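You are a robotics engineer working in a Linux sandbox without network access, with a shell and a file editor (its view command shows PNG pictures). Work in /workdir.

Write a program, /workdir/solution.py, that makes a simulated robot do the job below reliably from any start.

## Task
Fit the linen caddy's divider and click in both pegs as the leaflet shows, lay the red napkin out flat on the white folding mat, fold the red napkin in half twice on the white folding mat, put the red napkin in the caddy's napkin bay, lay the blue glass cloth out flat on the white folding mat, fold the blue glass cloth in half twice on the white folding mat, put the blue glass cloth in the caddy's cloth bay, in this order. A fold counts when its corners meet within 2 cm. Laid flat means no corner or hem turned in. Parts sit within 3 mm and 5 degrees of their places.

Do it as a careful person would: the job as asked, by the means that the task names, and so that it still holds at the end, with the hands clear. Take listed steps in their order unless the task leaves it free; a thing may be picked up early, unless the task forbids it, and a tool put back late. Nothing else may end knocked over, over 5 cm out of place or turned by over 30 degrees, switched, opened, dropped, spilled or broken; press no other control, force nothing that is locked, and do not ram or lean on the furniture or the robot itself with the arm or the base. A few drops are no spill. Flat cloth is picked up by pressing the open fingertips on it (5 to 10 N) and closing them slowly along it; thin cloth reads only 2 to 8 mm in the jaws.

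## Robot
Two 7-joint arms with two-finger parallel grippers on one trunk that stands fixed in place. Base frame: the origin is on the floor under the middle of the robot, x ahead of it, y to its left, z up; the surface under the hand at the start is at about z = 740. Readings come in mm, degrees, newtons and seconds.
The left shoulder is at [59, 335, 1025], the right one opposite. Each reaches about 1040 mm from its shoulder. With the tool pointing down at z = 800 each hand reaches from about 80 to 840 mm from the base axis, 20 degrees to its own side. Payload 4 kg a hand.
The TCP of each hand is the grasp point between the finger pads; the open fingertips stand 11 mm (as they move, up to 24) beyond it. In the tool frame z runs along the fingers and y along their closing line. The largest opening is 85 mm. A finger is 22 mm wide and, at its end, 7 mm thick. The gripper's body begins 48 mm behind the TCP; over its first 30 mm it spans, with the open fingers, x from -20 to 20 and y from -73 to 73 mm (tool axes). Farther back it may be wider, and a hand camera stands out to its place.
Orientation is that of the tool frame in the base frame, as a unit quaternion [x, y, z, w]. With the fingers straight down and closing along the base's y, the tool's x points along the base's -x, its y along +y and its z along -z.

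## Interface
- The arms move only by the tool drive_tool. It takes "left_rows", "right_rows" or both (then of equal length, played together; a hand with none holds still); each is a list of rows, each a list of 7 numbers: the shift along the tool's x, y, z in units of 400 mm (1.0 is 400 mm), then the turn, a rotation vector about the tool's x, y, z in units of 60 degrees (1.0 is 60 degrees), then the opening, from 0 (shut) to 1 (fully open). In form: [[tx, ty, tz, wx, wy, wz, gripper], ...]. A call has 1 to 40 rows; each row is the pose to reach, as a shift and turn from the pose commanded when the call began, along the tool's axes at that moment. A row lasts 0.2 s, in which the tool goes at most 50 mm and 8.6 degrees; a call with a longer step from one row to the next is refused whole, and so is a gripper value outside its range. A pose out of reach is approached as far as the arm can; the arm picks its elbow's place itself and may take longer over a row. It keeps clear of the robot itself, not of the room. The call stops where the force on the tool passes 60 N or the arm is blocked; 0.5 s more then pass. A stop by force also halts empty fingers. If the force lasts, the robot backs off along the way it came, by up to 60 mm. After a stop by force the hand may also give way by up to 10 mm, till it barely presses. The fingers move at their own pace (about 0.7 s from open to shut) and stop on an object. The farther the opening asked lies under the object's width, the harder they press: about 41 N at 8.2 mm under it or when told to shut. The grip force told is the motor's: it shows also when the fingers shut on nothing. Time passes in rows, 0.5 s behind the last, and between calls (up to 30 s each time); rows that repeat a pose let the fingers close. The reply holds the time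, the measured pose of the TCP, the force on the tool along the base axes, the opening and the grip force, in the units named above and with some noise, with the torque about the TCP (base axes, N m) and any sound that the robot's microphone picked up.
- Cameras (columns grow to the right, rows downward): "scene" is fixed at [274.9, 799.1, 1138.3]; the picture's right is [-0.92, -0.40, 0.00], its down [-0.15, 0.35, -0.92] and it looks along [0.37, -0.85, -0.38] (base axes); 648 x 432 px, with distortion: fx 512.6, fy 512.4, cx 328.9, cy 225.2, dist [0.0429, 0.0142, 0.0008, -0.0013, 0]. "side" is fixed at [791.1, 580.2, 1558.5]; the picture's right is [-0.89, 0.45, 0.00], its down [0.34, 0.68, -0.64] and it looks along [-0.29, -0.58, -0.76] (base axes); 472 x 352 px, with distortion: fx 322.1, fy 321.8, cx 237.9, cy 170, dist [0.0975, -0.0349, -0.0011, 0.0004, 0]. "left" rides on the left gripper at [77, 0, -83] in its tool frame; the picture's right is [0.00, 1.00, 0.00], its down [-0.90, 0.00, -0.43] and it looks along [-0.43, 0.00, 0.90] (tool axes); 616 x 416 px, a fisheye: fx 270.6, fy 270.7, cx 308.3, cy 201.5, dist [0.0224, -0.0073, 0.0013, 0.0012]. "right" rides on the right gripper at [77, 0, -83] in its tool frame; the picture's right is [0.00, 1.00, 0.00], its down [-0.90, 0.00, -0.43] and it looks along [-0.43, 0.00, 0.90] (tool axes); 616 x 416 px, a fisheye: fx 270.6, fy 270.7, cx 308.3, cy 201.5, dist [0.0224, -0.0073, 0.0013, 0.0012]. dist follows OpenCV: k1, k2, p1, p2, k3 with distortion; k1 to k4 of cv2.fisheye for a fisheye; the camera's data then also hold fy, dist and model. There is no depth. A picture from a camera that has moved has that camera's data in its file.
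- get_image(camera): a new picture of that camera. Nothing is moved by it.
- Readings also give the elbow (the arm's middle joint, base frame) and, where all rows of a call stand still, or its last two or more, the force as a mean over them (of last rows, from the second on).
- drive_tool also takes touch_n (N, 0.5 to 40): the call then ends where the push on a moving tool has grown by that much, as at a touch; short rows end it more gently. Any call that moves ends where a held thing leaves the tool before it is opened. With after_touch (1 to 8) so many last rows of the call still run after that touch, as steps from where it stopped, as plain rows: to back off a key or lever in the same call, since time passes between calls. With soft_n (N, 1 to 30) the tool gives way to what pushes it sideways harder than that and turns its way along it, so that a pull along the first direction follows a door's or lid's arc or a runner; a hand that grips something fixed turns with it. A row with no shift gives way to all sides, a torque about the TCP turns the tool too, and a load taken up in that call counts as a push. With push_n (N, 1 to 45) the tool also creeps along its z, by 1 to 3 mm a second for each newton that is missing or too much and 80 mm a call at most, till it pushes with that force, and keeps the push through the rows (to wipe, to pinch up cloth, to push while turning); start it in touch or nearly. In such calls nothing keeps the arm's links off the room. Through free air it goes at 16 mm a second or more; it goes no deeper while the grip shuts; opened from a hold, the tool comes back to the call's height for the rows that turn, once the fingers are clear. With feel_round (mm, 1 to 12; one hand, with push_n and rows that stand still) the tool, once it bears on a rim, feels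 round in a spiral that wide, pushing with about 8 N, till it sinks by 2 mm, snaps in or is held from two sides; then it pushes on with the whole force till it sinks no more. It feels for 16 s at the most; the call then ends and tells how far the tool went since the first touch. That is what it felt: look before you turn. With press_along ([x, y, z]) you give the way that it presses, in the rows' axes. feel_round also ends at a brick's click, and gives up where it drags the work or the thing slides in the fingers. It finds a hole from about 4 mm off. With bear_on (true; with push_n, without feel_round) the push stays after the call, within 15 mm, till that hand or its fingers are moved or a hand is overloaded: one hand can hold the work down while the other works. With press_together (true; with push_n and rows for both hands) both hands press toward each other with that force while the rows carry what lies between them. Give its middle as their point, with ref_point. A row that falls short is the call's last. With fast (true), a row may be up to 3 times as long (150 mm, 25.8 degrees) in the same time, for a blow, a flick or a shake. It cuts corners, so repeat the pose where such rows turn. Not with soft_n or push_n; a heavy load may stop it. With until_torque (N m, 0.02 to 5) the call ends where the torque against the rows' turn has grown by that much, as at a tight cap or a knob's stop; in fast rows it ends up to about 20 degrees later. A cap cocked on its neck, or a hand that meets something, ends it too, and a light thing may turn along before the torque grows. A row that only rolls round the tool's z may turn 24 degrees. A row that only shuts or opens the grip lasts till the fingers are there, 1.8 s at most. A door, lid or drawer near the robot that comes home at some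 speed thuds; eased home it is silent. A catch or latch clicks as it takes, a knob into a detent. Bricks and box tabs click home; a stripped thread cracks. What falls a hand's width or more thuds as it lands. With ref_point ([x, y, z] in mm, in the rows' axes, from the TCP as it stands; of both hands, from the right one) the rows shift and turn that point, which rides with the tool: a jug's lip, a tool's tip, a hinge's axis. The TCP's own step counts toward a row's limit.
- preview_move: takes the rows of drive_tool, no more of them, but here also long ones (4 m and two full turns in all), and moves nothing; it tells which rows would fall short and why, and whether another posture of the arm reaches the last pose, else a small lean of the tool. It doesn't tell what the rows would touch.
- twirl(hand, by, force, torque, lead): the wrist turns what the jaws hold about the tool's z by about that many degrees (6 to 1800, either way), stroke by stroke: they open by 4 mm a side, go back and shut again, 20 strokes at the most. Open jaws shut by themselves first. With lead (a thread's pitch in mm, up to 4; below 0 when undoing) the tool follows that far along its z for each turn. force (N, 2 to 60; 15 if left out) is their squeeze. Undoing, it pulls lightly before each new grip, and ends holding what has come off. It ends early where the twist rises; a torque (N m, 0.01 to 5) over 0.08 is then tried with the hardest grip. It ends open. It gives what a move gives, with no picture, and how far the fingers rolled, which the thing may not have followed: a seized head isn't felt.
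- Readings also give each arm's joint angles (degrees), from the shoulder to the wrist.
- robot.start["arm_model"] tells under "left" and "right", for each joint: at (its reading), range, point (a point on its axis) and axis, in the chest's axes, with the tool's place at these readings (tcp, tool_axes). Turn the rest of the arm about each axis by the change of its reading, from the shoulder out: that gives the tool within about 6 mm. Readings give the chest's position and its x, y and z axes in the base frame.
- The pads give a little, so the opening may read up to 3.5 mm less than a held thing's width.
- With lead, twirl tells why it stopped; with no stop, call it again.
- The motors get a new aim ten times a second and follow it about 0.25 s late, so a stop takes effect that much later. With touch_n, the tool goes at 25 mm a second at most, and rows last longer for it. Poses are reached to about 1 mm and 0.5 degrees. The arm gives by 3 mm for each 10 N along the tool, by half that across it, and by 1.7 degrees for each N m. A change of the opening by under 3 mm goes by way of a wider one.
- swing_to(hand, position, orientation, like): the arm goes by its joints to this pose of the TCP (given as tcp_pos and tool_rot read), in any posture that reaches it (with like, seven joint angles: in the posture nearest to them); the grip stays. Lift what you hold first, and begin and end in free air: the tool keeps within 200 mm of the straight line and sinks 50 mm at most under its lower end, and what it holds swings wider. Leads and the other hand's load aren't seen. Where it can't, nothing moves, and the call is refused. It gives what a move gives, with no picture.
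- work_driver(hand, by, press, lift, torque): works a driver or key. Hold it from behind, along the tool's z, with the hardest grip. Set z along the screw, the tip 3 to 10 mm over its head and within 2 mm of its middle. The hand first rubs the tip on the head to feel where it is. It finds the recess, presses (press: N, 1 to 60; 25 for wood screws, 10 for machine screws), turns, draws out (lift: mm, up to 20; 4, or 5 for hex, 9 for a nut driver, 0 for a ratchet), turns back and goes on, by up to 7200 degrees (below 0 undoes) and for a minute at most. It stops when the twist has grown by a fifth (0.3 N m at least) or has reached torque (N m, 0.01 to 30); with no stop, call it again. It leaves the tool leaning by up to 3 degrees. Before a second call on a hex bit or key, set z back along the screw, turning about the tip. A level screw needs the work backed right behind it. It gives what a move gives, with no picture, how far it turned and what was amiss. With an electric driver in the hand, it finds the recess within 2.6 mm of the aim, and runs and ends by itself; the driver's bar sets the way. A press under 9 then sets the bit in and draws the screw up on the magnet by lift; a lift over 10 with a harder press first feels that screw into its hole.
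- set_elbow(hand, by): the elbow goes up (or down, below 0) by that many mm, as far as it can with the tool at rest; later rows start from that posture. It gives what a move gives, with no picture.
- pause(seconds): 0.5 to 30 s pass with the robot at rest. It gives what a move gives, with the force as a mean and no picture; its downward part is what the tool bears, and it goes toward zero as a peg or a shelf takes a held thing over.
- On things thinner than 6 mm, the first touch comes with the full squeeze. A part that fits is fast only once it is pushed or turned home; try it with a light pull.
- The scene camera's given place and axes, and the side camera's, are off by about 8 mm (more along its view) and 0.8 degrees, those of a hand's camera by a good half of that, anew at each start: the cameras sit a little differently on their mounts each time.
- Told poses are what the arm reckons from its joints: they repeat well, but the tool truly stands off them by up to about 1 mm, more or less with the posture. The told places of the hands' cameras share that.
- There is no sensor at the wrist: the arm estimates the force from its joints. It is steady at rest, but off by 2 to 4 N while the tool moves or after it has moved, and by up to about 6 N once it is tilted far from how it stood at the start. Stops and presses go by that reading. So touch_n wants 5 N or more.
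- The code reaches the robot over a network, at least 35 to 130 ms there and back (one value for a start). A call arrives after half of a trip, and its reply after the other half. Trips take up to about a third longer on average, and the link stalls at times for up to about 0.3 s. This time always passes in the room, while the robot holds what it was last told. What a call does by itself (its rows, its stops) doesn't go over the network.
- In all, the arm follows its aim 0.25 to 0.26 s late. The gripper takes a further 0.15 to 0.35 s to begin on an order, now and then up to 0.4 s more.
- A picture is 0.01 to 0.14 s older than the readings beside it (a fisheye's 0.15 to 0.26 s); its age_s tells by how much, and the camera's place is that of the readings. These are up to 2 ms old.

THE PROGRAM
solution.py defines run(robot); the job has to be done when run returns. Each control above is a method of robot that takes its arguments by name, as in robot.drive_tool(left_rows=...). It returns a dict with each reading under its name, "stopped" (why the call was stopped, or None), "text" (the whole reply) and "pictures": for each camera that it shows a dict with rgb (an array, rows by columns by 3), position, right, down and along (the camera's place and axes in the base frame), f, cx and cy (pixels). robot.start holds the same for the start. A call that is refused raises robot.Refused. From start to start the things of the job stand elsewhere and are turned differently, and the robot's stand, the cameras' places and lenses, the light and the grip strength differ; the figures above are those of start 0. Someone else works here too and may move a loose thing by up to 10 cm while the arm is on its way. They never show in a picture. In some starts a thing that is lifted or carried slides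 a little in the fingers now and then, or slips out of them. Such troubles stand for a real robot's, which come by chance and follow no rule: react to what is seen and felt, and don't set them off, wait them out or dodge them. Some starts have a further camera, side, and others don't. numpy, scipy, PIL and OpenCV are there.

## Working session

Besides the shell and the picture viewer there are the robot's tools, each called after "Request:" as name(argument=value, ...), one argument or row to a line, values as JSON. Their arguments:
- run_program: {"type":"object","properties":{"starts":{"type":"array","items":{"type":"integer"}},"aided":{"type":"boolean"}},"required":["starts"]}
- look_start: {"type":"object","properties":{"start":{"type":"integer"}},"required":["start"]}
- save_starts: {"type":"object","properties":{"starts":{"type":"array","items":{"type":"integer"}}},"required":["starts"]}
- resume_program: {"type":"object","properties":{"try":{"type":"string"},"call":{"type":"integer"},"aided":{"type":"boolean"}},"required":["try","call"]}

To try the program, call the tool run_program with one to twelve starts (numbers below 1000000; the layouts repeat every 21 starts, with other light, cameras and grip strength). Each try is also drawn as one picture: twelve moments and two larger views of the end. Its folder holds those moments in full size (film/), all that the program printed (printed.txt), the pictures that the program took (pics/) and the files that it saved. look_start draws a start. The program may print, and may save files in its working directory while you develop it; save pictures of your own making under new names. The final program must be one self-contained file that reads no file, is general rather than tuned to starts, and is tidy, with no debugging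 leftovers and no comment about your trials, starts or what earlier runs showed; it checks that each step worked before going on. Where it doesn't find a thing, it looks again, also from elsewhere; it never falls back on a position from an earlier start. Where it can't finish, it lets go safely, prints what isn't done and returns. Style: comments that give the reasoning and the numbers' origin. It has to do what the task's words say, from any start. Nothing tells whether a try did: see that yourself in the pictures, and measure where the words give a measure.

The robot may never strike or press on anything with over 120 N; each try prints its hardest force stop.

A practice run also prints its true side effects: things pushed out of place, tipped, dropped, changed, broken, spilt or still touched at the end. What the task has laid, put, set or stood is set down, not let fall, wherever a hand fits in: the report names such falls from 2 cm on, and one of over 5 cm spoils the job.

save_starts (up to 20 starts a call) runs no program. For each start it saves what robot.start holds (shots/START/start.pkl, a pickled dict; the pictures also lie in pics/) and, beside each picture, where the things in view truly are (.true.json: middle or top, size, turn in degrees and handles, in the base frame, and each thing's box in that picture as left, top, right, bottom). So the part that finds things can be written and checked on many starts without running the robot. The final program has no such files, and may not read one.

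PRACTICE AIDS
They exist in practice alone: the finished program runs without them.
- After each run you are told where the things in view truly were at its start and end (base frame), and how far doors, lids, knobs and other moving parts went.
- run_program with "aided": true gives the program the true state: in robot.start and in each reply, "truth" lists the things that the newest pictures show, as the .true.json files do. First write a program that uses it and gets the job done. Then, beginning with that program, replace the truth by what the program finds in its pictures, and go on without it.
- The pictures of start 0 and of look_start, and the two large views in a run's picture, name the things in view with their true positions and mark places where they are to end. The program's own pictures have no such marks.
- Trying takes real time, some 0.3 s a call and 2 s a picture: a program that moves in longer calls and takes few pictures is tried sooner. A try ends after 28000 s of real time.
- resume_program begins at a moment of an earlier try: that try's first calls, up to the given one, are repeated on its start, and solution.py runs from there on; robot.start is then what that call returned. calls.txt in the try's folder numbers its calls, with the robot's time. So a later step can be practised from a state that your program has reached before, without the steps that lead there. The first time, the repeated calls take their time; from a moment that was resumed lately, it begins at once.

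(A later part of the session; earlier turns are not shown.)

```bash
cd /workdir; sed -n 248,280p src/75_hands.py; sed -n 1,45p src/80_cloth.py; ls src_v15; sed -n '/^def overhangs/,$p' src_v15/85_fold.py; cat src/20_motion.py
```

```text
    bot.travel({hand: poses[0]}, rest=2, level=1020)
    bot.raise_elbows([hand])
    bot.go({hand: poses[1:]}, step=35)
    head = bot.tips(hand)
    release(bench, {hand: way})
    return head, way


def put_down(bench):
    """After a setback: lay down whatever cloth is still held, and lift the hands clear."""
    bot = bench.bot
    high = [h for h in HANDS if bot.holding(h) and bot.tips(h)[2] > CADDY_RIM + 30]
    try:
        if len(high) == 2:
            # The plain way for two hands: ahead and down as far as they get, without turning.
            shift = bench.on_mat(110, -20, MAT_TOP + 25) - (bot.tips('left') + bot.tips('right')) / 2
            bot.drive({h: bot.between(bot.pose(h), (bot.place(h) + shift, bot.axes(h), 0), 16) for h in HANDS})
            high = [h for h in HANDS if bot.tips(h)[2] > CADDY_RIM + 30][-1:]
        free = [h for h in HANDS if h not in high]
        bot.go({h: [(None, None, max(bot.asked[h], 25))] for h in free}, rest=3)
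        bot.travel({h: bot.parked(h) for h in free})
        for hand in high:
            drag(bench, hand)
    except Setback as trouble:
        print('  put_down:', trouble)  #DEV
        for hand in HANDS:
            if bot.holding(hand):
                place, axes, _ = bot.pose(hand)
                level = CADDY_RIM + 60 if clearance(at(place, MAT_TOP + 45), axes, 30, bench.obstacles()) < 5 else MAT_TOP + 45
                bot.drive({hand: bot.between(bot.pose(hand), (at(place, level), axes, 0), 14)})
            bot.drive({hand: [(bot.place(hand) + rise * UP, bot.axes(hand), 40) for rise in (0, 0, 0, 30, 60)]})


# ---------------------------------------------------------------- laying flat

PATIENCE = 3000  # seconds after which no cloth is taken up anew


def lifting_course(bench, grips, hand):
    """From two pinches straight up, then round and over until the cloth hangs across the mat."""
    tips = {h: anchor(grip) - 4 * grip.inward for h, grip in grips.items()}
    line, middle, grip = tips['left'] - tips['right'], (tips['left'] + tips['right']) / 2, grips[hand]
    swing, square = wrap(bearing(bench.mat_axes[:, 1]) - bearing(line)), unit(np.cross(line, UP))
    # The closing line turns the short way until it is square to the line between the hands.
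    ahead, first = 1 if square @ grip.inward > 0 else -1, pinch_station(bench, grip)
    # The hands come up 30 mm closer than they gripped, so that the cloth between them starts slack.
    line = line - 30 * unit(line) * (length(line) > 160)
    return [first._replace(way=ahead * first.way, pitch=ahead * first.pitch),
            Station([at(tips[hand], MAT_TOP + 90)], ahead * grip.inward, 0, 0.19)] + [
        Station([at(middle + moved * (bench.mat - middle) + SIDE[hand] * turn(UP, swung * swing) @ line / 2, MAT_TOP + rise)],
                turn(UP, swung * swing) @ square, 0, 0.1, 0, 28 * SIDE[hand])
        for moved, swung, rise in ((0.3, 0, 200), (0.7, 0.2, 290), (1, 0.6, 320), (1, 1, 320))]


def laying_course(bench, hand, span, hang, ahead, aside, beyond, splay=45):
    """Lay the hanging cloth down away from the robot, dragging it, until the hands are `ahead` of the mat's middle.

    With `beyond` its hem is first let down past the table's edge, 197 mm before the mat's middle.
    Drawn up over that edge and over the mat's, the trailing tips can't get under the cloth."""
    x, side = bench.mat_axes[:, 0], SIDE[hand]
    if beyond:
        path = (-185, hang + 32), (-222, hang + 15), (-222, hang - 50), (-150, hang - 70), (ahead - 160, 140), (ahead - 85, 60)
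    else:
        path = (ahead - hang - 40, hang + 30), (ahead - hang - 22, hang - 5), (ahead - hang + 45, hang - 50), (ahead - 110, 100)
    y = aside + side * span / 2
    # A corner is let go along its diagonal and well pitched, else its tip keeps standing up.
    return [Station([bench.on_mat(along, y, MAT_TOP + rise)], x, 12, 0.1, 0, 28 * side) for along, rise in path] + [
        Station([bench.on_mat(ahead - 45, y, MAT_TOP + 30)], turn(UP, 0.67 * splay * side) @ x, 20, 0.2),
        release_station(bench.on_mat(ahead, y, MAT_TOP + 4), turn(UP, splay * side) @ x, 20, wipe=10)]


def turns_over(grips):
    """Whether the side that is now on top will lie underneath."""
    line = grips['left'].edge - grips['right'].edge
    return sum(np.cross(grip.inward, line)[2] for grip in grips.values()) > 0

10_geometry.py
20_motion.py
30_eyes.py
40_find.py
50_bench.py
70_outline.py
75_hands.py
78_touch.py
79_parts.py
80_cloth.py
85_fold.py
88_stow.py
def overhangs(bench, colour, bases, tag):
    """The outline, and how far it has grown past the lower layer's corners, given as (place, ways), along each of their ways."""
    outline = see_cloth(bench, colour, np.mean([base - 70 * sum(ways) for base, ways in bases], 0))
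    report(bench, tag, outline)  #DEV
    overs = np.array([np.array(ways) @ (corner_of(outline, ways) - base) for base, ways in bases])
    print('   overs', overs.round().tolist())  #DEV
    if overs.max() > 45 or overs.min() < -15:
        raise Setback('the cloth has shifted')
    return outline, overs


def align(bench, colour, bases):
    """Bring the upper half's corners over the lower half's. Returns the outline and the most that it still sticks out."""
    outline, overs = overhangs(bench, colour, bases, 'ONCE')
    for _ in range(2):
        # What the upper half sticks out at one end, it falls short at the other. The first end may stick out a little.
        aside = np.maximum(overs[:, 1] - (5, 2), 0) @ [ways[1] for _, ways in bases]
        # Pushed toward the crease, the cloth springs back by about 4 mm.
        shifts = [-aside - over[0] * (over[0] > 9) * ways[0] for over, (_, ways) in zip(overs, bases)]
        if length(np.array(shifts)).max() < 4:
            break
        nudge(bench, [(at(corner_of(outline, ways) - 34 * sum(ways), MAT_TOP), shift) for (_, ways), shift in zip(bases, shifts)
                      if length(shift) > 4], bases[0][1][0], P['drawF'])
        outline, overs = overhangs(bench, colour, bases, 'ONCE')
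    if overs[:, 0].min() < 4:
        for (base, ways), over in zip(bases, overs):
            if over[0] < 4:
                draw_out(bench, colour, base, ways, np.array([True, False]))
        outline, overs = overhangs(bench, colour, bases, 'ONCE')
    return outline, overs.max()


def fold_twice(bench, colour, outline):
    """Returns the folded cloth's outline and the ways of its open corner."""
    first, second = fold_ways(bench, outline)
    bases = [(corner_of(outline, ways), ways) for ways in ((first, second), (first, -second))]
    fold(bench, colour, outline, first, second, False)
    for attempt in range(3):
        turn_down(bench, bases[attempt > 0:], 2)
        stack(bench, 'smoothed')  #DEV
        outline, apart = align(bench, colour, bases)
        checkpoint(bench, 'once')  #DEV
        if apart > 25 or outline.area > 0.6 * CLOTH_SIDES[colour].prod():
            raise Setback("the corners of the first fold don't meet")
        second = second_way(bench, outline, first)[1]
        ways = second, first
        base = corner_of(outline, ways)
        if fold(bench, colour, outline, second, first, True, 9 * attempt):
            break
    else:
        raise Setback('the fingers catch only one layer')
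    turn_down(bench, [(base, ways)], 4)
    outline, (over,) = overhangs(bench, colour, [(base, ways)], 'TWICE')
    if np.any(over > (13, 9)):
        nudge(bench, [(at(base - 30 * sum(ways), MAT_TOP + 3), -((over - 2) * (over > (13, 9))) @ np.array(ways))], ways[0], P['drawF'])
        outline, (over,) = overhangs(bench, colour, [(base, ways)], 'TWICE')
    if np.any(over < 4):
        draw_out(bench, colour, base, ways, over < 4)
        outline, (over,) = overhangs(bench, colour, [(base, ways)], 'TWICE')
    return outline, ways

# ---------------------------------------------------------------- arms

TIP = 23.5  # the fingertips' distance beyond the TCP at openings up to 40 mm
CAMERA = np.array([77.0, 0.0, -83.0])  # a hand camera's place in its tool frame


def finger_reach(opening):
    """The same at any opening: each finger swings on a 57 mm link, which leaves 11 mm when wide open."""
    return TIP - 56.7 + np.sqrt(57 ** 2 - (opening / 2 - 6) ** 2)


class Setback(Exception):
    """A step went wrong; the hands let go, and it is tried again from a new look."""


class Unreached(Setback):
    """An arm can't go the way that was asked."""


def beside(points, one, other, radius):
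    """How far points lie outside a strip of this radius, seen from above."""
    line, offsets = (other - one)[:2], (points - one)[..., :2]
    share = np.clip(offsets @ line / (line @ line + 1e-9), 0, 1)
    return length(offsets - share[..., None] * line) - radius


def clearance(place, axes, opening, obstacles):
    """The least distance from the hand to obstacles, given as (one end, other end, radius, top)."""
    gap = opening / 2
    sections = [(11, gap, TIP), (11, gap + 7, TIP), (11, gap + 8, 10), (12, gap + 9, 2), (12, gap + 10, -5), (16, gap + 18, -12),
                (18, gap + 22, -20), (19, gap + 27, -33), (20, gap + 32, -48), (20, 0, -48), (38, 45, -78), (38, 0, -78)]
    points = np.array([(a * x, b * y, z) for x, y, z in sections for a in (-1, 1) for b in (-1, 1)]
                      + [CAMERA + (x, y, z) for x in (-14, 14) for y in (-20, 20) for z in (-14, 14)])
    points = points @ np.swapaxes(axes, -1, -2) + place[..., None, :]
    least = np.full(place.shape[:-1], np.inf)
    for one, other, radius, top in obstacles:
        least = np.minimum(least, np.maximum(beside(points, one, other, radius), points[..., 2] - top).min(-1))
    return least


class ArmModel:
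    """The joint chain of robot.start['arm_model'], used to judge reach and to name postures."""

    def __init__(self, model, chest, chest_axes):
        axes = np.array(chest_axes, float).T
        self.points = np.array(model['point']) @ axes.T + chest
        self.axes = unit(np.array(model['axis']) @ axes.T)
        self.rest = np.array(model['at'], float)
        self.limits = np.array(model['range'], float)
        self.tcp = axes @ model['tcp'] + chest
        self.tool = axes @ np.array(model['tool_axes']).T
        self.shoulder = at(self.points[0], self.points[1][2])
        self.upper = np.linalg.norm(self.points[3] - self.points[1])
        self.fore = np.linalg.norm(self.points[5] - self.points[3])
        self.hand = np.linalg.norm(self.tcp - self.points[5])

    def forward(self, angles):
        """Tool place, tool axes and Jacobian (mm and radians) at these joint angles."""
        rot, shift, points, axes = np.eye(3), np.zeros(3), [], []
        steps = Rotation.from_rotvec(self.axes * np.radians(angles - self.rest)[:, None]).as_matrix()
        for point, axis, step in zip(self.points, self.axes, steps):
            points.append(rot @ point + shift)
            axes.append(rot @ axis)
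            shift = shift + rot @ (point - step @ point)
            rot = rot @ step
        tcp = rot @ self.tcp + shift
        return tcp, rot @ self.tool, np.r_[np.cross(axes, tcp - np.array(points)).T, np.array(axes).T]

    def posture(self, place, axes):
        """Elbow-up joint angles for a pose: the posture with the most room to every joint limit."""
        way = bearing(place - self.hand * axes[:, 2] - self.shoulder)
        angles = np.array([way * self.axes[0][2], 40.0, 0.0, 80.0, 0.0, 50.0, 0.0])
        weight = np.array([1, 1, 1, 300, 300, 300.0])
        for _ in range(60):
            tcp, rot, jacobian = self.forward(angles)
            miss = np.r_[place - tcp, Rotation.from_matrix(axes @ rot.T).as_rotvec()] * weight
            if np.linalg.norm(miss) < 0.5:
                break
            jacobian = jacobian * weight[:, None]
            jacobian[:, 2] = 0  # the upper arm doesn't roll, which keeps the elbow on top
            step = np.degrees(jacobian.T @ np.linalg.solve(jacobian @ jacobian.T + 400 * np.eye(6), miss))
            angles = np.clip(angles + step * min(1, 25 / np.abs(step).max()), *self.limits.T)
        return angles

    def elbow(self, wrist):
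        """Where the elbow is when it stays on top."""
        span, line = length(wrist - self.shoulder)[..., None], unit(wrist - self.shoulder)
        along = np.clip((self.upper ** 2 - self.fore ** 2 + span ** 2) / (2 * span), -self.upper, self.upper)
        return self.shoulder + along * line + np.sqrt(self.upper ** 2 - along ** 2) * unit(UP - line[..., 2:] * line)

    def wrist(self, place, axes):
        """The wrist's place and the angles of its three joints, the first of them without its sign."""
        wrist = place - self.hand * axes[..., 2]
        forearm = wrist - self.elbow(wrist)
        hinge = np.cross(axes[..., 2], forearm)
        return (wrist, angle(hinge, np.cross(wrist - self.shoulder, UP)), angle(forearm, axes[..., 2]),
                np.degrees(np.arctan2((hinge * axes[..., 0]).sum(-1), (hinge * axes[..., 1]).sum(-1))))

    def slack(self, place, axes):
        """How comfortably poses are reached, in mm (a degree counts as 3 mm); below 0 they aren't."""
        wrist, twist, bend, roll = self.wrist(place, axes)
        span, trunk = length(wrist - self.shoulder), np.hypot(wrist[..., 0], np.maximum(wrist[..., 2] - self.shoulder[2], 0))
        ahead = ((self.elbow(wrist) - self.shoulder) * unit((wrist - self.shoulder) * [1, 1, 0])).sum(-1)
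        # The elbow's limit of 145 degrees leaves a span of 245 mm, an upright upper arm and a straight
        # wrist are singular, and the two roll joints end at 175 degrees.
        return np.minimum.reduce([self.upper + self.fore - 10 - span, span - 265, trunk - 200, ahead - 50, 3 * (112 - bend),
                                  3 * (bend - 20), 3 * (160 - np.abs(roll)), 3 * (120 - twist)])

    def balls(self, place, axes, opening):
        """The arm at a pose as balls (x, y, z, radius): fingers, knuckles, camera, hand and links."""
        hand = np.array([(0, side * (opening / 2 + y), z, radius) for side in (1, -1) for y, z, radius in ((2, 10, 14), (14, -35, 22))]
                        + [(*CAMERA, 25)] + [(0, 0, -z, 45) for z in range(100, 311, 70)], float)
        hand[:, :3] = hand[:, :3] @ axes.T + place
        elbow = self.elbow(hand[-1, :3])
        links = np.r_[np.linspace(hand[-1, :3], elbow, 6), np.linspace(elbow, self.shoulder, 7)]
        return np.r_[hand, np.insert(links, 3, 48, axis=1)]

    def outward(self, place):
        return unit(at(np.asarray(place) - self.shoulder, 0))

    def unwound(self, yaw, place):
        """A yaw as the last joint has to reach it: its dead zone is with the camera toward the shoulder."""
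        way = bearing(self.outward(place))
        return way + wrap(yaw - way)

    def eased(self, points, axes, ahead=0.0):
        """These axes, leaned as little as it takes to bring the spot `ahead` of the TCP to all of the points."""
        leans = np.arange(-48, 49, 4.0)
        turned = turn(np.cross(self.outward(points[-1]), UP), leans) @ axes
        slack = np.min([self.slack(point - ahead * turned[..., 2], turned) for point in points], 0)
        return turned[np.argmax(np.minimum(slack, 5) - 0.2 * np.abs(leans))]

    def easy(self, point, yaw, ahead=0.0, liked=0.0):
        """The pose nearest to upright that brings the spot `ahead` of the TCP to a point with room to spare."""
        def pose(lean):
            axes = leaning(yaw, lean * self.outward(point))
            return point - ahead * axes[:, 2], axes
        return pose(max(np.arange(-45, 66, 3.0), key=lambda a: min(self.slack(*pose(a)), 25) - 0.1 * abs(a - liked)))


class Robot:
    """The robot's controls in terms of poses in the base frame; openings are in mm."""

    FULL = 85.0

    def __init__(self, robot):
        self.api = robot
        self.state = dict(robot.start)
        chest = np.array(self.state['chest position'], float)
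        self.arm = {h: ArmModel(self.state['arm_model'][h], chest, self.state['chest axes']) for h in HANDS}
        self.asked = {h: min(self.FULL, self.opening(h)) for h in HANDS}
        self.empty = {h: 0.0 for h in HANDS}  # what the jaws read when shut on nothing
        self.snaps = 0  # how many the microphone has picked up

    def place(self, hand):
        return np.array(self.state[hand + '_tcp_pos'], float)

    def axes(self, hand):
        return Rotation.from_quat(self.state[hand + '_tool_rot']).as_matrix()

    def opening(self, hand):
        return float(self.state[hand + '_opening'])

    def force(self, hand):
        return np.array(self.state[hand + '_contact_force'], float)

    def tips(self, hand):
        return self.place(hand) + TIP * self.axes(hand)[:, 2]

    def holding(self, hand, least=0.45):
        """Cloth that is about to slide out adds 0.7 mm to what empty jaws read, a whole layer 1.5 mm."""
        return self.asked[hand] == 0 and self.opening(hand) > self.empty[hand] + least

    def gap(self, left, right, opening=36):
        """The room between the two arms at these poses."""
        a, b = self.arm['left'].balls(*left[:2], opening), self.arm['right'].balls(*right[:2], opening)
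        return (length(a[:, None, :3] - b[:, :3]) - a[:, 3:] - b[:, 3]).min()

    def note(self, reply):
        self.state.update(reply)
        self.snaps += 'snap' in str(reply.get('heard'))
        return reply

    def pause(self, seconds):
        return self.note(self.api.pause(seconds=seconds))

    def raise_elbows(self, hands):
        """Turns of the tool swing the elbow out, and then the wrist runs into its limits. True if one had to rise."""
        sunk = {h: self.arm[h].elbow(self.place(h) - self.arm[h].hand * self.axes(h)[:, 2])[2] - self.state[h + '_elbow'][2] for h in hands}
        for hand in hands:
            if sunk[hand] > 20:
                t0 = self.state['time_s']  #DEV
                self.note(self.api.set_elbow(hand=hand, by=float(sunk[hand])))
                print('   elbow', hand, round(sunk[hand]), 'dt %.1f' % (self.state['time_s'] - t0), np.round(self.state[hand + '_joint angles']).astype(int).tolist())  #DEV
        return max(sunk.values()) > 20

    def picture(self, camera):
        return self.note(self.api.get_image(camera=camera))['pictures'][camera]

    def rows(self, paths):
        """drive_tool's rows for lists of (place, axes, opening), for one hand or both together."""
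        rows = {}
        for hand, path in paths.items():
            place, axes = self.place(hand), self.axes(hand)
            rows[hand + '_rows'] = [[*(axes.T @ (p - place) / 400).tolist(),
                                     *(np.degrees(Rotation.from_matrix(axes.T @ r).as_rotvec()) / 60).tolist(),
                                     float(np.clip((width or 0) / self.FULL, 0, 1))] for p, r, width in path]
        return rows

    def reaches(self, paths):
        """Whether the robot itself finds that these poses can be passed in turn."""
        reply = self.api.preview_move(**self.rows(paths))
        if 'every row is in reach' not in reply['text']: print('  PREVIEW', reply['text'][:260].replace('\n', ' | '))  #DEV
        return 'every row is in reach' in reply['text']

    def drive(self, paths, **options):
        try:
            reply = self.note(self.api.drive_tool(**self.rows(paths), **options))
        except self.api.Refused as refusal:
            raise Setback('a move was refused (%s)' % refusal) from None
        self.asked.update({hand: path[-1][2] for hand, path in paths.items()})
        reply['short'] = any('out of reach' in key for key in reply)
        if reply['short']: print('SHORT', [(k, v) for k, v in reply.items() if 'out of reach' in k], {h[0]: np.round(reply[h + '_joint angles']).astype(int).tolist() for h in paths})  #DEV
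        return reply

    @staticmethod
    def between(start, goal, count, arm=None):
        """Rows from one pose to the next. The yaw goes the short way, or as the last joint of `arm` allows."""
        (yaw0, lean0), (yaw1, lean1) = yaw_and_lean(start[1]), yaw_and_lean(goal[1])
        if arm is None or abs(wrap(yaw1 - yaw0)) < 30:
            yaw1 = yaw0 + wrap(yaw1 - yaw0)
        else:
            yaw0, yaw1 = arm.unwound(yaw0, start[0]), arm.unwound(yaw1, goal[0])
        return [(start[0] + (goal[0] - start[0]) * s, leaning(yaw0 + (yaw1 - yaw0) * s, lean0 + (lean1 - lean0) * s),
                 goal[2]) for s in np.arange(1, count + 1) / count]

    @staticmethod
    def longest_row(start, rows, step):
        """The longest of these rows as a share of what a row may be (8.6 degrees, less a margin)."""
        return max(max(np.linalg.norm(b[0] - a[0]) / step, np.degrees(Rotation.from_matrix(a[1].T @ b[1]).magnitude()) / 8.2)
                   for a, b in zip([start] + rows, rows))

    def go(self, ways, step=45.0, rest=0, **options):
        """Move through waypoints (place, axes, opening) on straight lines; None keeps a value.

        Two hands pass their waypoints together. `rest` rows stand still at the end."""
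        now = {h: self.pose(h) for h in ways}
        legs = []
        for leg in zip(*ways.values()):
            now = {h: tuple(old if new is None else new for old, new in zip(now[h], point))
                   for h, point in zip(ways, leg)}
            legs.append(now)
        raised = False
        while True:
            now = first = {h: self.pose(h) for h in ways}
            rows = []
            for index, goals in enumerate(legs):
                count = 1
                while True:
                    part = {h: self.between(now[h], goals[h], count) for h in ways}
                    excess = max(self.longest_row(now[h], part[h], step) for h in ways)
                    if excess <= 1:
                        break
                    count = int(np.ceil(count * excess))
                rows += [(index, {h: part[h][k] for h in ways}) for k in range(count)]
                now = goals
            rows += rows[-1:] * rest
            # A call has 40 rows at most, and a turn vector is unique only below 180 degrees.
            count = next((k for k, (_, row) in enumerate(rows[:40]) if any(
                Rotation.from_matrix(first[h][1].T @ row[h][1]).magnitude() > np.radians(170) for h in ways)), 40)
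            held = [h for h in HANDS if self.holding(h)]
            reply = self.drive({h: [row[h] for _, row in rows[:count]] for h in ways}, **options)
            if 'left the tool' in (reply['stopped'] or ''):
                # Cloth that only brushed the fingers ends a call too, so it is the jaws that tell.
                self.drive({h: [self.pose(h)] * 3 for h in held or ways})
                if any(self.asked[h] == 0 and not self.holding(h) for h in held):
                    raise Setback('it slid from the fingers')
                print('  (left the tool, going on)')  #DEV
            elif reply['stopped'] and 'touch_n' not in options:
                raise Setback(reply['stopped'])
            elif reply['short'] and any(length(self.place(h) - legs[-1][h][0]) > 6 for h in ways):
                if raised or not self.raise_elbows(ways):
                    raise Unreached('a pose is out of reach')
                raised = True
            elif count >= len(rows) or reply['stopped'] or reply['short']:
                return reply
            reached = min(range(len(rows[:count])), key=lambda k: sum(
                length(rows[k][1][h][0] - self.place(h)) + 100 * np.linalg.norm(rows[k][1][h][1] - self.axes(h)) for h in ways))
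            legs = legs[rows[min(reached + 1, len(rows) - 1)][0]:]

    def move(self, hand, place=None, axes=None, opening=None, **options):
        place = None if place is None else np.asarray(place, float)
        return self.go({hand: [(place, axes, opening)]}, **options)

    def pose(self, hand):
        return self.place(hand), self.axes(hand), self.asked[hand]

    def route(self, hand, goal, level):
        """Waypoints up to a level, across and down to a goal, leaned as little as the arm's reach demands."""
        arm, start = self.arm[hand], self.pose(hand)
        goal = tuple(old if new is None else new for old, new in zip(start, goal))
        first, last = ((at(place, max(place[2], level)), axes, opening) for place, axes, opening in (start, goal))
        return [(place, arm.eased([place], axes), opening)
                for place, axes, opening in [first] + self.between(first, last, 5, arm)] + [goal]

    def travel(self, goals, rest=0, level=880.0):
        """Take hands to poses (place, axes, opening) over the top of everything on the table."""
        routes = {h: self.route(h, goal, level) for h, goal in goals.items()}
        orders = [[tuple(routes)]] + [[HANDS[:1], HANDS[1:]], [HANDS[1:], HANDS[:1]]] * (len(routes) == 2)

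        def room(order):
            now, least = {h: self.pose(h) for h in HANDS}, 35
            for hands, k in itertools.product(order, range(7)):
                now.update({h: routes[h][k] for h in hands})
                least = min(least, self.gap(now['left'], now['right']))
            return least

        try:
            if any(self.wound(h) for h in routes):
                raise Unreached('an arm is wound up')
            for hands in max(orders, key=room):
                self.go({h: routes[h] for h in hands}, rest=rest)
            return
        except Setback as trouble:
            print('travel:', trouble)  #DEV
            if not isinstance(trouble, Unreached):
                raise
        # The straight way leads past a joint's end or the other arm, so each arm goes by its joints.
        for hand, route in routes.items():
            if self.place(hand)[2] < level:
                self.drive({hand: [(self.place(hand) + rise * UP, *self.pose(hand)[1:]) for rise in (40, 80, 120)]})
        above = {h: (at(route[-2][0], max(route[-2][0][2], level + 60)), route[-2][1]) for h, route in routes.items()}
        if not self.swing_all(above):
            self.swing_all({h: self.parked(h)[:2] for h in HANDS if not self.holding(h) and self.place(h)[2] > level - 10})
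            if not self.swing_all(above):
                raise Unreached('the arms find no way')
        self.go({h: route[-1:] for h, route in routes.items()}, rest=rest)

    def swing_all(self, poses):
        """An arm that finds the other one in its way tries again after that has gone."""
        waiting = list(poses)
        for hand in waiting + waiting[:-1]:
            if hand in waiting and self.swing(hand, *poses[hand]):
                waiting.remove(hand)
        return not waiting

    def wound(self, hand):
        """Whether the shoulder or the wrist has flipped over, which leaves their joints little room."""
        return np.abs(self.state[hand + '_joint angles'])[[0, 2, 4]].max() > 125

    def parked(self, hand):
        """A pose out to the hand's own side, clear of everything that the other arm does."""
        side = 1 if hand == 'left' else -1
        return np.array([470.0, side * 530, 960]), tool(side * 20, 10), None

    def viewing(self, hand, target, height, yaws=None, back=0.0):
        """A pose whose camera looks at a target from `height`, from as little behind it as the arm allows."""
        arm = self.arm[hand]
        way = bearing(arm.outward(target))
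        options = []
        for yaw in way + np.arange(-90, 91, 30) if yaws is None else yaws:
            for behind in back + np.arange(0, 1.1 * height, 20):
                # At a lean of 17 degrees, straight down lies in the middle of the picture's free part.
                axes = tool(yaw, 17 + np.degrees(np.arctan2(behind, height)))
                place = target + height * UP - behind * heading(yaw) - axes @ CAMERA
                options.append((min(arm.slack(place, axes), 20) - 0.05 * behind - 0.02 * abs(wrap(yaw - way)), place, axes))
        return (*max(options, key=lambda option: option[0])[1:], None if self.holding(hand) else self.FULL)

    def push(self, hand, force, **options):
        """Push straight down from where the hand is."""
        return self.drive({hand: [self.pose(hand)] * 3}, push_n=force,
                          press_along=(self.axes(hand).T @ -UP).tolist(), **options)

    def swing(self, hand, place, axes):
        """Go by the joints into the elbow-up posture; False if the robot finds no way."""
        try:
            self.note(self.api.swing_to(hand=hand, position=[float(v) for v in place],
                                        orientation=Rotation.from_matrix(axes).as_quat().tolist(),
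                                        like=self.arm[hand].posture(np.asarray(place, float), axes).tolist()))
        except self.api.Refused as e:
            print('swing refused', e)  #DEV
            return False
        return True
```

```bash
cd /workdir; cat dev/fl.sh; ls runs | tail -50 | tr '\n' ' '; dev/fl.sh 075 125 | grep -v "^mount\|^left behind" | grep -A40 "laid t.*SPREAD" | grep "SPREAD\|==" | head -120
```

```text
#!/bin/bash
# fl.sh RUN: compact fold log
for d in /workdir/runs/$1*; do echo "== ${d##*/} $(grep VARIANT $d/log.txt)"; awk '/FLAT|SETBACK|Traceback/{f=1} f' $d/log.txt | grep -v "CHECKPOINT\|LOOK\|^   q \|share\|elbow\| draw \|TRUTH\|nudge end\|  smoothed -\?[0-9]\|ways\|options\|pressed\|MOVE\|over pitch\|sockets\|caddy seen\|held t\|down t" | sed 's/sides \[[^]]*\] //; s/SPREAD //; s/ahead //g; s/, /,/g; s/^ *//; s/xy [0-9]* 3d/3d/; s/\.0\([],]\)/\1/g; s/ *[lr]:c.*//; s/stroke end.*//; s/^FLAT \(t[0-9]*\).*/FLAT \1/' | cut -c1-${2:-130}; done
075_start3056 075_start3066 075_start3092 075_start3109 075_start3137 075_start3166 075_start3175 075_start3195 075_start3230 075_start3247 075_start3269 075_start3295 076_start3297 076_start3319 076_start3342 076_start3364 076_start3386 076_start3410 076_start3433 076_start3455 076_start3478 076_start3500 076_start3523 076_start3545 077_start3549 077_start3571 077_start3594 077_start3616 077_start3638 077_start3662 077_start3685 077_start3707 077_start3730 077_start3752 077_start3775 077_start3797 078_start3594 079_start3594 080_start3801 080_start3825 080_start3851 080_start3865 080_start3899 080_start3925 080_start3931 080_start3955 080_start3979 080_start4003 080_start4027 080_start4037 
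```

```bash
cd /workdir; for d in runs/074* runs/075*; do echo "== $d"; awk '/laid t.*SPREAD/{f=1} f' $d/log.txt | grep "SPREAD\|overs\|draw \|push \|nudged" | sed 's/sides \[[^]]*\] //; s/SPREAD //; s/, /,/g; s/^ *//; s/xy [0-9]* 3d/3d/; s/ z \[.*//' | awk '/STOWED/{print;exit} {print}' | cut -c1-110 | grep -v "^hanging\|^down"; done | head -230
```

```text
== runs/074_start2793
laid t352 3d 41 L2-4 [[-3,2],[-2,-1],[-18,-35]]
TWICE t=371 3d 33 L2-4 [[-2,3],[1,1],[-9,-27]]
overs [[1.0,-3.0]]
draw l0 [1. 0.] z0.8 grown [0. 0.] t378 3d 33 L2-4 [[-2,3],[1,1],[-10,-27]]
draw l0 [2. 1.] z0.8 grown [0.5 0. ] t380 3d 33 L2-4 [[-2,3],[1,1],[-9,-27]]
draw l0 [6. 4.] z1.0 grown [1.5 0. ] t381 3d 30 L2-4 [[-1,2],[4,1],[-4,-24]]
draw l0 [9. 6.] z0.8 grown [4. 1.] t382 3d 29 L2-4 [[-2,3],[5,3],[-3,-22]]
draw l0 [10. 10.] z0.7 grown [6.5 3.5] t383 3d 29 L2-4 [[1,6],[8,6],[-1,-19]]
drawn t385 3d 25 L2-4 [[0,6],[7,10],[-2,-12]]
TWICE t=390 3d 25 L2-4 [[0,6],[7,10],[-2,-12]]
overs [[6.0,5.0]]
free t420 3d 24 L2-4 [[2,0],[13,-2],[-6,-15]]
STOWED t=422 3d 24 L2-4 [[0,-2],[2,-13],[15,6]]
== runs/074_start2815
== runs/074_start2838
laid t360 3d 37 L2-4 [[-14,-1],[-6,-5],[-28,-23]]
TWICE t=374 3d 22 L2-4 [[-13,1],[1,-1],[-16,-14]]
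overs [[2.0,2.0]]
draw r0 [0. 0.] z0.8 grown [0. 0.] t380 3d 24 L2-4 [[-13,0],[0,-2],[-16,-15]]
draw r0 [2. 2.] z0.9 grown [0. 0.] t382 3d 22 L2-4 [[-13,0],[1,-2],[-14,-14]]
draw r0 [6. 5.] z1.0 grown [1.5 0.5] t383 3d 19 L2-4 [[-13,0],[3,0],[-11,-11]]
draw r0 [9. 7.] z0.6 grown [3.5 1.5] t384 3d 17 L2-4 [[-10,2],[5,2],[-9,-8]]
draw r0 [10. 10.] z0.9 grown [4.5 4. ] t385 3d 17 L2-4 [[-9,5],[6,4],[-8,-6]]
drawn t387 3d 17 L2-4 [[-10,8],[7,8],[-7,-2]]
TWICE t=391 3d 17 L2-4 [[-10,8],[7,8],[-7,-2]]
overs [[8.0,10.0]]
free t426 3d 36 L2-4 [[24,-14],[8,-12],[30,-19]]
STOWED t=429 3d 36 L2-4 [[14,24],[12,8],[19,30]]
== runs/074_start2860
laid t363 3d 35 L2-4 [[0,-5],[-23,-14],[-23,-26]]
TWICE t=380 3d 24 L2-4 [[0,-5],[-13,-2],[-16,-17]]
overs [[-1.0,1.0]]
draw r0 [ 0. -1.] z-0.3 grown [0. 0.] t387 3d 24 L2-4 [[0,-5],[-13,-2],[-16,-17]]
draw r0 [3. 1.] z-0.2 grown [0.5 0. ] t389 3d 22 L2-4 [[0,-5],[-13,-2],[-14,-16]]
draw r0 [7. 4.] z-0.5 grown [0.  0.5] t390 3d 18 L2-4 [[1,-5],[-10,0],[-10,-14]]
draw r0 [10.  7.] z-0.1 grown [0.5 2. ] t391 3d 15 L2-4 [[1,-5],[-7,2],[-7,-12]]
draw r0 [13.  8.] z-0.2 grown [0.  2.5] t393 3d 14 L2-4 [[1,-5],[-6,3],[-4,-11]]
draw r0 [16.  9.] z-0.1 grown [0.  2.5] t394 3d 16 L2-4 [[1,-5],[-6,3],[0,-12]]
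draw r0 [19.  9.] z-0.2 grown [0.  2.5] t395 3d 15 L2-4 [[1,-5],[-4,3],[2,-11]]
draw r0 [24.  8.] z0.0 grown [1. 3.] t397 3d 14 L2-4 [[2,-5],[0,2],[5,-11]]
draw r0 [27.  9.] z0.1 grown [5.  3.5] t398 3d 16 L2-4 [[3,-5],[4,2],[9,-11]]
drawn t400 3d 12 L2-4 [[3,-5],[4,3],[7,-7]]
TWICE t=405 3d 12 L2-4 [[3,-5],[4,3],[7,-7]]
overs [[6.0,5.0]]
free t441 3d 15 L2-4 [[2,5],[0,14],[9,7]]
STOWED t=457 3d 15 L2-4 [[-5,2],[-14,0],[-7,9]]
== runs/074_start2882
== runs/074_start2906
== runs/074_start2929
== runs/074_start2951
== runs/074_start2974
laid t307 3d 31 L2-4 [[10,1],[-5,-4],[-16,-15]]
TWICE t=328 3d 24 L2-4 [[10,1],[-3,-3],[-11,-11]]
overs [[9.0,-8.0]]
draw r0 [-1.  0.] z0.8 grown [0. 0.] t332 3d 25 L2-4 [[10,1],[-3,-3],[-11,-12]]
draw r0 [-0.  2.] z0.7 grown [0.5 0.5] t333 3d 24 L2-4 [[10,1],[-3,-2],[-11,-11]]
draw r0 [-0.  5.] z0.6 grown [0.  2.5] t334 3d 24 L2-4 [[10,3],[-3,0],[-11,-8]]
drawn t336 3d 23 L2-4 [[10,3],[-4,1],[-11,-7]]
TWICE t=339 3d 23 L2-4 [[10,3],[-4,1],[-11,-7]]
overs [[9.0,-6.0]]
free t367 3d 56 L2-4 [[-6,16],[-37,29],[-47,31]]
STOWED t=370 3d 56 L2-4 [[16,6],[29,37],[31,47]]
== runs/074_start2998
laid t416 3d 48 L2-4 [[-11,3],[-15,-7],[-44,-18]]
TWICE t=433 3d 36 L2-4 [[-11,3],[-14,-7],[-34,-7]]
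overs [[0.0,-1.0]]
draw l0 [-0.  0.] z0.6 grown [0. 0.] t440 3d 38 L2-4 [[-11,3],[-14,-7],[-35,-8]]
draw l0 [3. 2.] z-0.6 grown [0.5 0. ] t441 3d 39 L2-4 [[-11,3],[-14,-7],[-35,-8]]
draw l0 [6. 4.] z-0.4 grown [0.5 0. ] t442 3d 35 L2-4 [[-11,3],[-13,-7],[-31,-5]]
draw l0 [10.  8.] z-0.3 grown [0.5 3. ] t444 3d 32 L2-4 [[-11,3],[-12,-4],[-28,-2]]
draw l0 [12.  9.] z-0.4 grown [0.5 3.5] t445 3d 34 L2-4 [[-11,3],[-11,-4],[-29,-3]]
draw l0 [16.  9.] z-0.3 grown [0.5 3.5] t446 3d 28 L2-4 [[-10,4],[-9,-4],[-23,-1]]
draw l0 [20.  9.] z-0.3 grown [0.5 3.5] t447 3d 25 L2-4 [[-9,4],[-8,-4],[-19,0]]
draw l0 [23. 10.] z-0.2 grown [0.5 3. ] t449 3d 22 L2-4 [[-9,4],[-8,-4],[-15,0]]
draw l0 [27. 10.] z0.0 grown [0.5 3.5] t450 3d 20 L2-4 [[-7,4],[-5,-4],[-11,0]]
drawn t452 3d 21 L2-4 [[-7,3],[-4,-3],[-18,4]]
TWICE t=458 3d 21 L2-4 [[-7,3],[-4,-3],[-18,4]]
overs [[1.0,1.0]]
free t486 3d 36 L2-4 [[-16,-2],[-13,-13],[-35,-1]]
STOWED t=491 3d 36 L2-4 [[2,16],[13,13],[1,35]]
== runs/074_start3020
== runs/074_start3038
== runs/075_start3056
== runs/075_start3066
== runs/075_start3092
laid t322 3d 44 L2-4 [[-8,1],[-27,-10],[-25,-34]]
TWICE t=340 3d 29 L2-4 [[-6,2],[-16,-4],[-13,-22]]
overs [[-1.0,-5.0]]
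draw l0 [-0.  1.] z1.6 grown [0. 0.] t347 3d 28 L2-4 [[-5,2],[-16,-4],[-14,-21]]
draw l0 [3. 2.] z1.2 grown [0. 1.] t349 3d 26 L2-4 [[-5,2],[-15,-4],[-11,-20]]
draw l0 [6. 4.] z1.1 grown [0.  1.5] t350 3d 24 L2-4 [[-4,2],[-15,-3],[-7,-18]]
draw l0 [10.  8.] z1.1 grown [0.5 2. ] t351 3d 23 L2-4 [[-2,3],[-13,-2],[-3,-15]]
draw l0 [13.  9.] z1.2 grown [2.5 2.5] t353 3d 22 L2-4 [[-2,3],[-10,-1],[0,-14]]
drawn t354 3d 20 L2-4 [[-1,3],[-10,-1],[-8,-10]]
TWICE t=360 3d 20 L2-4 [[-1,3],[-10,-1],[-8,-10]]
overs [[1.0,-3.0]]
swept t370 3d 18 L2-4 [[0,4],[-10,0],[-9,-4]]
TWICE t=374 3d 18 L2-4 [[0,4],[-10,0],[-9,-4]]
free t396 3d 38 L2-4 [[-1,24],[-13,25],[-26,25]]
TWICE t=398 3d 38 L2-4 [[-1,24],[-13,25],[-26,25]]
draw l0 [ 0. -0.] z4.0 grown [0. 0.] t405 3d 38 L2-4 [[-2,26],[-14,26],[-26,24]]
draw l0 [3. 2.] z1.8 grown [0.  1.5] t406 3d 37 L2-4 [[-2,27],[-12,28],[-23,25]]
draw l0 [7. 4.] z1.6 grown [2.5 5. ] t408 3d 37 L2-4 [[1,29],[-9,30],[-20,27]]
drawn t409 3d 41 L2-4 [[1,30],[-9,33],[-22,32]]
TWICE t=415 3d 41 L2-4 [[1,30],[-9,33],[-22,32]]
free t438 3d 32 L2-4 [[19,-11],[24,-19],[-1,-10]]
TWICE t=440 3d 32 L2-4 [[19,-11],[24,-19],[-1,-10]]
free t461 3d 35 L2-4 [[2,16],[1,9],[1,30]]
TWICE t=463 3d 35 L2-4 [[2,16],[1,9],[1,30]]
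free t485 3d 129 L2-4 [[-66,-60],[29,-43],[-77,-102]]
TWICE t=488 3d 129 L2-4 [[-66,-60],[29,-43],[-77,-102]]
smoothed t497 3d 129 L2-4 [[-67,-61],[28,-45],[-77,-102]]
== runs/075_start3109
laid t376 3d 43 L2-4 [[-6,16],[-30,-9],[-24,-23]]
TWICE t=398 3d 41 L2-4 [[-6,16],[-20,2],[-20,-22]]
overs [[0.0,5.0]]
draw r0 [ 0. -0.] z3.9 grown [0. 0.] t402 3d 40 L2-4 [[-6,16],[-20,1],[-20,-22]]
draw r0 [ 4. -0.] z-0.2 grown [0.5 1. ] t404 3d 41 L2-4 [[-6,16],[-20,1],[-19,-23]]
draw r0 [5. 0.] z-0.4 grown [0.5 1. ] t405 3d 41 L2-4 [[-5,16],[-20,2],[-18,-23]]
draw r0 [9. 1.] z-0.3 grown [0.5 1.5] t406 3d 39 L2-4 [[-5,15],[-19,1],[-14,-23]]
draw r0 [11.  1.] z-0.4 grown [1.  1.5] t408 3d 39 L2-4 [[-5,16],[-19,1],[-13,-22]]
draw r0 [15.  1.] z-0.4 grown [2.5 1. ] t409 3d 40 L2-4 [[-4,16],[-18,0],[-10,-23]]
drawn t410 3d 40 L2-4 [[-3,15],[-15,0],[-7,-24]]
TWICE t=413 3d 40 L2-4 [[-3,15],[-15,0],[-7,-24]]
overs [[0.0,5.0]]
swept t424 3d 37 L2-4 [[-2,15],[-11,6],[-8,-21]]
TWICE t=429 3d 37 L2-4 [[-2,15],[-11,6],[-8,-21]]
free t450 3d 26 L2-4 [[4,25],[-13,12],[-16,12]]
TWICE t=454 3d 26 L2-4 [[4,25],[-13,12],[-16,12]]
draw l0 [ 0. -0.] z8.0 grown [0. 0.] t461 3d 26 L2-4 [[4,25],[-13,12],[-16,11]]
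draw l0 [4. 3.] z2.8 grown [0. 0.] t462 3d 26 L2-4 [[4,25],[-12,13],[-16,12]]
draw l0 [8. 7.] z-0.5 grown [1.5 1. ] t464 3d 26 L2-4 [[5,26],[-10,14],[-13,14]]
draw l0 [11. 10.] z-0.8 grown [1.5 2.5] t465 3d 26 L2-4 [[5,26],[-7,17],[-9,17]]
draw l0 [14. 11.] z-0.4 grown [1.5 4. ] t466 3d 26 L2-4 [[5,26],[-6,18],[-7,19]]
draw l0 [18. 12.] z-0.5 grown [2.  5.5] t468 3d 26 L2-4 [[5,26],[-5,19],[-5,20]]
drawn t469 3d 27 L2-4 [[5,26],[-7,18],[-7,20]]
TWICE t=475 3d 27 L2-4 [[5,26],[-7,18],[-7,20]]
free t503 3d 47 L2-4 [[1,37],[-17,34],[-24,40]]
TWICE t=508 3d 47 L2-4 [[1,37],[-17,34],[-24,40]]
draw l0 [0. 0.] z6.1 grown [0. 0.] t516 3d 47 L2-4 [[2,37],[-17,34],[-24,40]]
draw l0 [3. 3.] z1.8 grown [0. 0.] t517 3d 47 L2-4 [[2,37],[-17,34],[-24,40]]
draw l0 [7. 7.] z-0.4 grown [1.5 2.5] t518 3d 49 L2-4 [[2,38],[-18,36],[-22,43]]
draw l0 [10.  8.] z-0.5 grown [1.5 4.5] t520 3d 49 L2-4 [[2,38],[-17,36],[-19,44]]
draw l0 [14.  9.] z-0.5 grown [1.5 6.5] t521 3d 48 L2-4 [[2,38],[-16,37],[-16,44]]
draw l0 [17.  9.] z-0.6 grown [1.5 7.5] t522 3d 47 L2-4 [[2,38],[-15,37],[-13,44]]
draw l0 [20.  9.] z-0.4 grown [1.5 7. ] t524 3d 45 L2-4 [[2,38],[-13,37],[-10,43]]
draw l0 [23.  9.] z-0.8 grown [1.5 7.5] t525 3d 45 L2-4 [[2,38],[-10,37],[-6,43]]
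draw l0 [28.  9.] z-0.5 grown [2.  8.5] t526 3d 46 L2-4 [[2,38],[-7,37],[-2,44]]
drawn t528 3d 44 L2-4 [[6,37],[-6,36],[-4,43]]
TWICE t=534 3d 44 L2-4 [[6,37],[-6,36],[-4,43]]
free t560 3d 20 L2-4 [[14,8],[0,14],[-3,14]]
TWICE t=564 3d 20 L2-4 [[14,8],[0,14],[-3,14]]
free t593 3d 83 L2-4 [[74,-8],[79,4],[81,3]]
TWICE t=598 3d 83 L2-4 [[74,-8],[79,4],[81,3]]
== runs/075_start3137
== runs/075_start3166
laid t436 3d 58 L2-4 [[-7,3],[-18,-11],[-36,-43]]
TWICE t=458 3d 54 L2-4 [[-7,4],[-12,-11],[-34,-39]]
overs [[1.0,-1.0]]
draw l0 [ 0. -0.] z0.1 grown [0. 0.] t465 3d 57 L2-4 [[-7,4],[-11,-11],[-39,-41]]
draw l0 [3. 1.] z-0.1 grown [0.5 0. ] t467 3d 54 L2-4 [[-7,4],[-11,-11],[-37,-40]]
draw l0 [7. 5.] z0.4 grown [0.5 0.5] t468 3d 50 L2-4 [[-7,4],[-10,-10],[-33,-37]]
draw l0 [10.  8.] z0.3 grown [0.5 4. ] t469 3d 47 L2-4 [[-5,7],[-6,-8],[-30,-33]]
draw l0 [13.  9.] z0.4 grown [0.5 5.5] t471 3d 47 L2-4 [[-2,8],[-3,-7],[-27,-32]]
draw l0 [17.  9.] z0.3 grown [2. 5.] t472 3d 46 L2-4 [[2,7],[1,-7],[-23,-32]]
drawn t474 3d 51 L2-4 [[2,7],[0,-7],[-28,-32]]
TWICE t=479 3d 51 L2-4 [[2,7],[0,-7],[-28,-32]]
overs [[2.0,2.0]]
swept t490 3d 50 L2-4 [[2,6],[1,-7],[-28,-32]]
TWICE t=496 3d 50 L2-4 [[2,6],[1,-7],[-28,-32]]
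free t518 3d 56 L2-4 [[-2,6],[1,-8],[-31,-36]]
TWICE t=521 3d 56 L2-4 [[-2,6],[1,-8],[-31,-36]]
draw l0 [1. 0.] z-0.1 grown [0. 0.] t528 3d 53 L2-4 [[-1,6],[3,-9],[-30,-38]]
draw l0 [3. 2.] z0.0 grown [0.5 1. ] t530 3d 49 L2-4 [[-1,6],[4,-9],[-27,-36]]
draw l0 [6. 5.] z0.0 grown [0.5 1. ] t531 3d 46 L2-4 [[-1,6],[4,-9],[-24,-34]]
draw l0 [9. 8.] z0.0 grown [1.  1.5] t533 3d 43 L2-4 [[-1,7],[4,-9],[-20,-31]]
draw l0 [13. 12.] z-0.1 grown [2.5 2. ] t534 3d 38 L2-4 [[-1,7],[5,-8],[-17,-27]]
drawn t535 3d 42 L2-4 [[-1,7],[5,-8],[-20,-28]]
TWICE t=541 3d 42 L2-4 [[-1,7],[5,-8],[-20,-28]]
free t562 3d 53 L2-4 [[-6,16],[0,4],[-30,-25]]
TWICE t=565 3d 53 L2-4 [[-6,16],[0,4],[-30,-25]]
draw l0 [0. 0.] z9.5 grown [0. 0.] t572 3d 52 L2-4 [[-7,17],[1,4],[-31,-26]]
draw l0 [3. 3.] z4.7 grown [2.  2.5] t574 3d 50 L2-4 [[-10,17],[-2,1],[-32,-27]]
drawn t575 3d 50 L2-4 [[-10,16],[-2,0],[-31,-27]]
TWICE t=581 3d 50 L2-4 [[-10,16],[-2,0],[-31,-27]]
free t610 3d 60 L2-4 [[11,-10],[31,-44],[1,-57]]
TWICE t=614 3d 60 L2-4 [[11,-10],[31,-44],[1,-57]]
draw l0 [-0. -1.] z2.8 grown [0. 0.] t622 3d 59 L2-4 [[11,-10],[31,-44],[0,-56]]
draw l0 [3. 3.] z0.0 grown [1.  0.5] t623 3d 56 L2-4 [[11,-10],[31,-43],[1,-54]]
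draw l0 [6. 5.] z0.0 grown [13.  0.] t624 3d 55 L2-4 [[11,-10],[32,-41],[5,-53]]
draw l0 [7. 8.] z-0.2 grown [13.  1.] t626 3d 54 L2-4 [[12,-10],[33,-41],[6,-51]]
draw l0 [ 7. 12.] z-0.3 grown [13.  2.] t627 3d 53 L2-4 [[12,-9],[33,-41],[6,-48]]
drawn t629 3d 53 L2-4 [[12,-8],[33,-40],[5,-50]]
TWICE t=634 3d 53 L2-4 [[12,-8],[33,-40],[5,-50]]
== runs/075_start3175
laid t340 3d 39 L2-4 [[1,0],[-17,-9],[-25,-29]]
TWICE t=358 3d 26 L2-4 [[1,0],[-13,-5],[-2,-25]]
overs [[0.0,-0.0]]
draw r0 [ 0. -1.] z1.0 grown [0. 0.] t366 3d 25 L2-4 [[1,1],[-13,-5],[-2,-24]]
draw r0 [3. 1.] z1.0 grown [0.5 0.5] t367 3d 24 L2-4 [[1,0],[-13,-5],[-1,-23]]
draw r0 [6. 4.] z1.0 grown [2.5 0. ] t368 3d 22 L2-4 [[1,1],[-9,-2],[3,-20]]
draw r0 [7. 6.] z0.9 grown [4. 1.] t370 3d 21 L2-4 [[1,1],[-8,0],[4,-17]]
draw r0 [7. 9.] z1.1 grown [4.5 3.5] t371 3d 22 L2-4 [[1,3],[-8,3],[5,-14]]
drawn t373 3d 22 L2-4 [[0,5],[-9,6],[5,-11]]
TWICE t=378 3d 22 L2-4 [[0,5],[-9,6],[5,-11]]
overs [[6.0,5.0]]
swept t391 3d 25 L2-4 [[1,6],[-8,6],[12,-9]]
TWICE t=396 3d 25 L2-4 [[1,6],[-8,6],[12,-9]]
free t418 3d 37 L2-4 [[0,11],[-3,13],[-12,34]]
TWICE t=421 3d 37 L2-4 [[0,11],[-3,13],[-12,34]]
free t444 3d 43 L2-4 [[23,-3],[25,-8],[12,33]]
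TWICE t=448 3d 43 L2-4 [[23,-3],[25,-8],[12,33]]
free t470 3d 43 L2-4 [[13,-10],[8,-36],[-4,5]]
TWICE t=474 3d 43 L2-4 [[13,-10],[8,-36],[-4,5]]
free t497 3d 124 L2-4 [[100,73],[106,61],[78,96]]
TWICE t=500 3d 124 L2-4 [[100,73],[106,61],[78,96]]
smoothed t513 3d 131 L2-4 [[101,74],[106,64],[84,101]]
== runs/075_start3195
laid t348 3d 193 L2-4 [[-7,-1],[-20,-20],[-146,-123]]
TWICE t=371 3d 193 L2-4 [[-7,-1],[-13,-15],[-146,-123]]
overs [[0.0,-1.0]]
draw l0 [1. 0.] z-1.6 grown [0. 0.] t378 3d 193 L2-4 [[-7,-1],[-13,-15],[-146,-123]]
draw l0 [3. 1.] z-1.6 grown [0.  0.5] t379 3d 191 L2-4 [[-7,-1],[-10,-15],[-145,-122]]
draw l0 [6. 4.] z-1.4 grown [0. 0.] t381 3d 190 L2-4 [[-7,-1],[-7,-13],[-143,-123]]
draw l0 [10.  7.] z-1.6 grown [0. 2.] t382 3d 188 L2-4 [[-4,2],[-3,-11],[-140,-123]]
draw l0 [13.  9.] z-1.4 grown [0.5 4. ] t383 3d 186 L2-4 [[-2,3],[-1,-9],[-138,-123]]
draw l0 [17. 10.] z-1.4 grown [4. 6.] t385 3d 188 L2-4 [[2,3],[4,-8],[-135,-124]]
drawn t386 3d 189 L2-4 [[2,3],[4,-8],[-136,-124]]
TWICE t=392 3d 189 L2-4 [[2,3],[4,-8],[-136,-124]]
```

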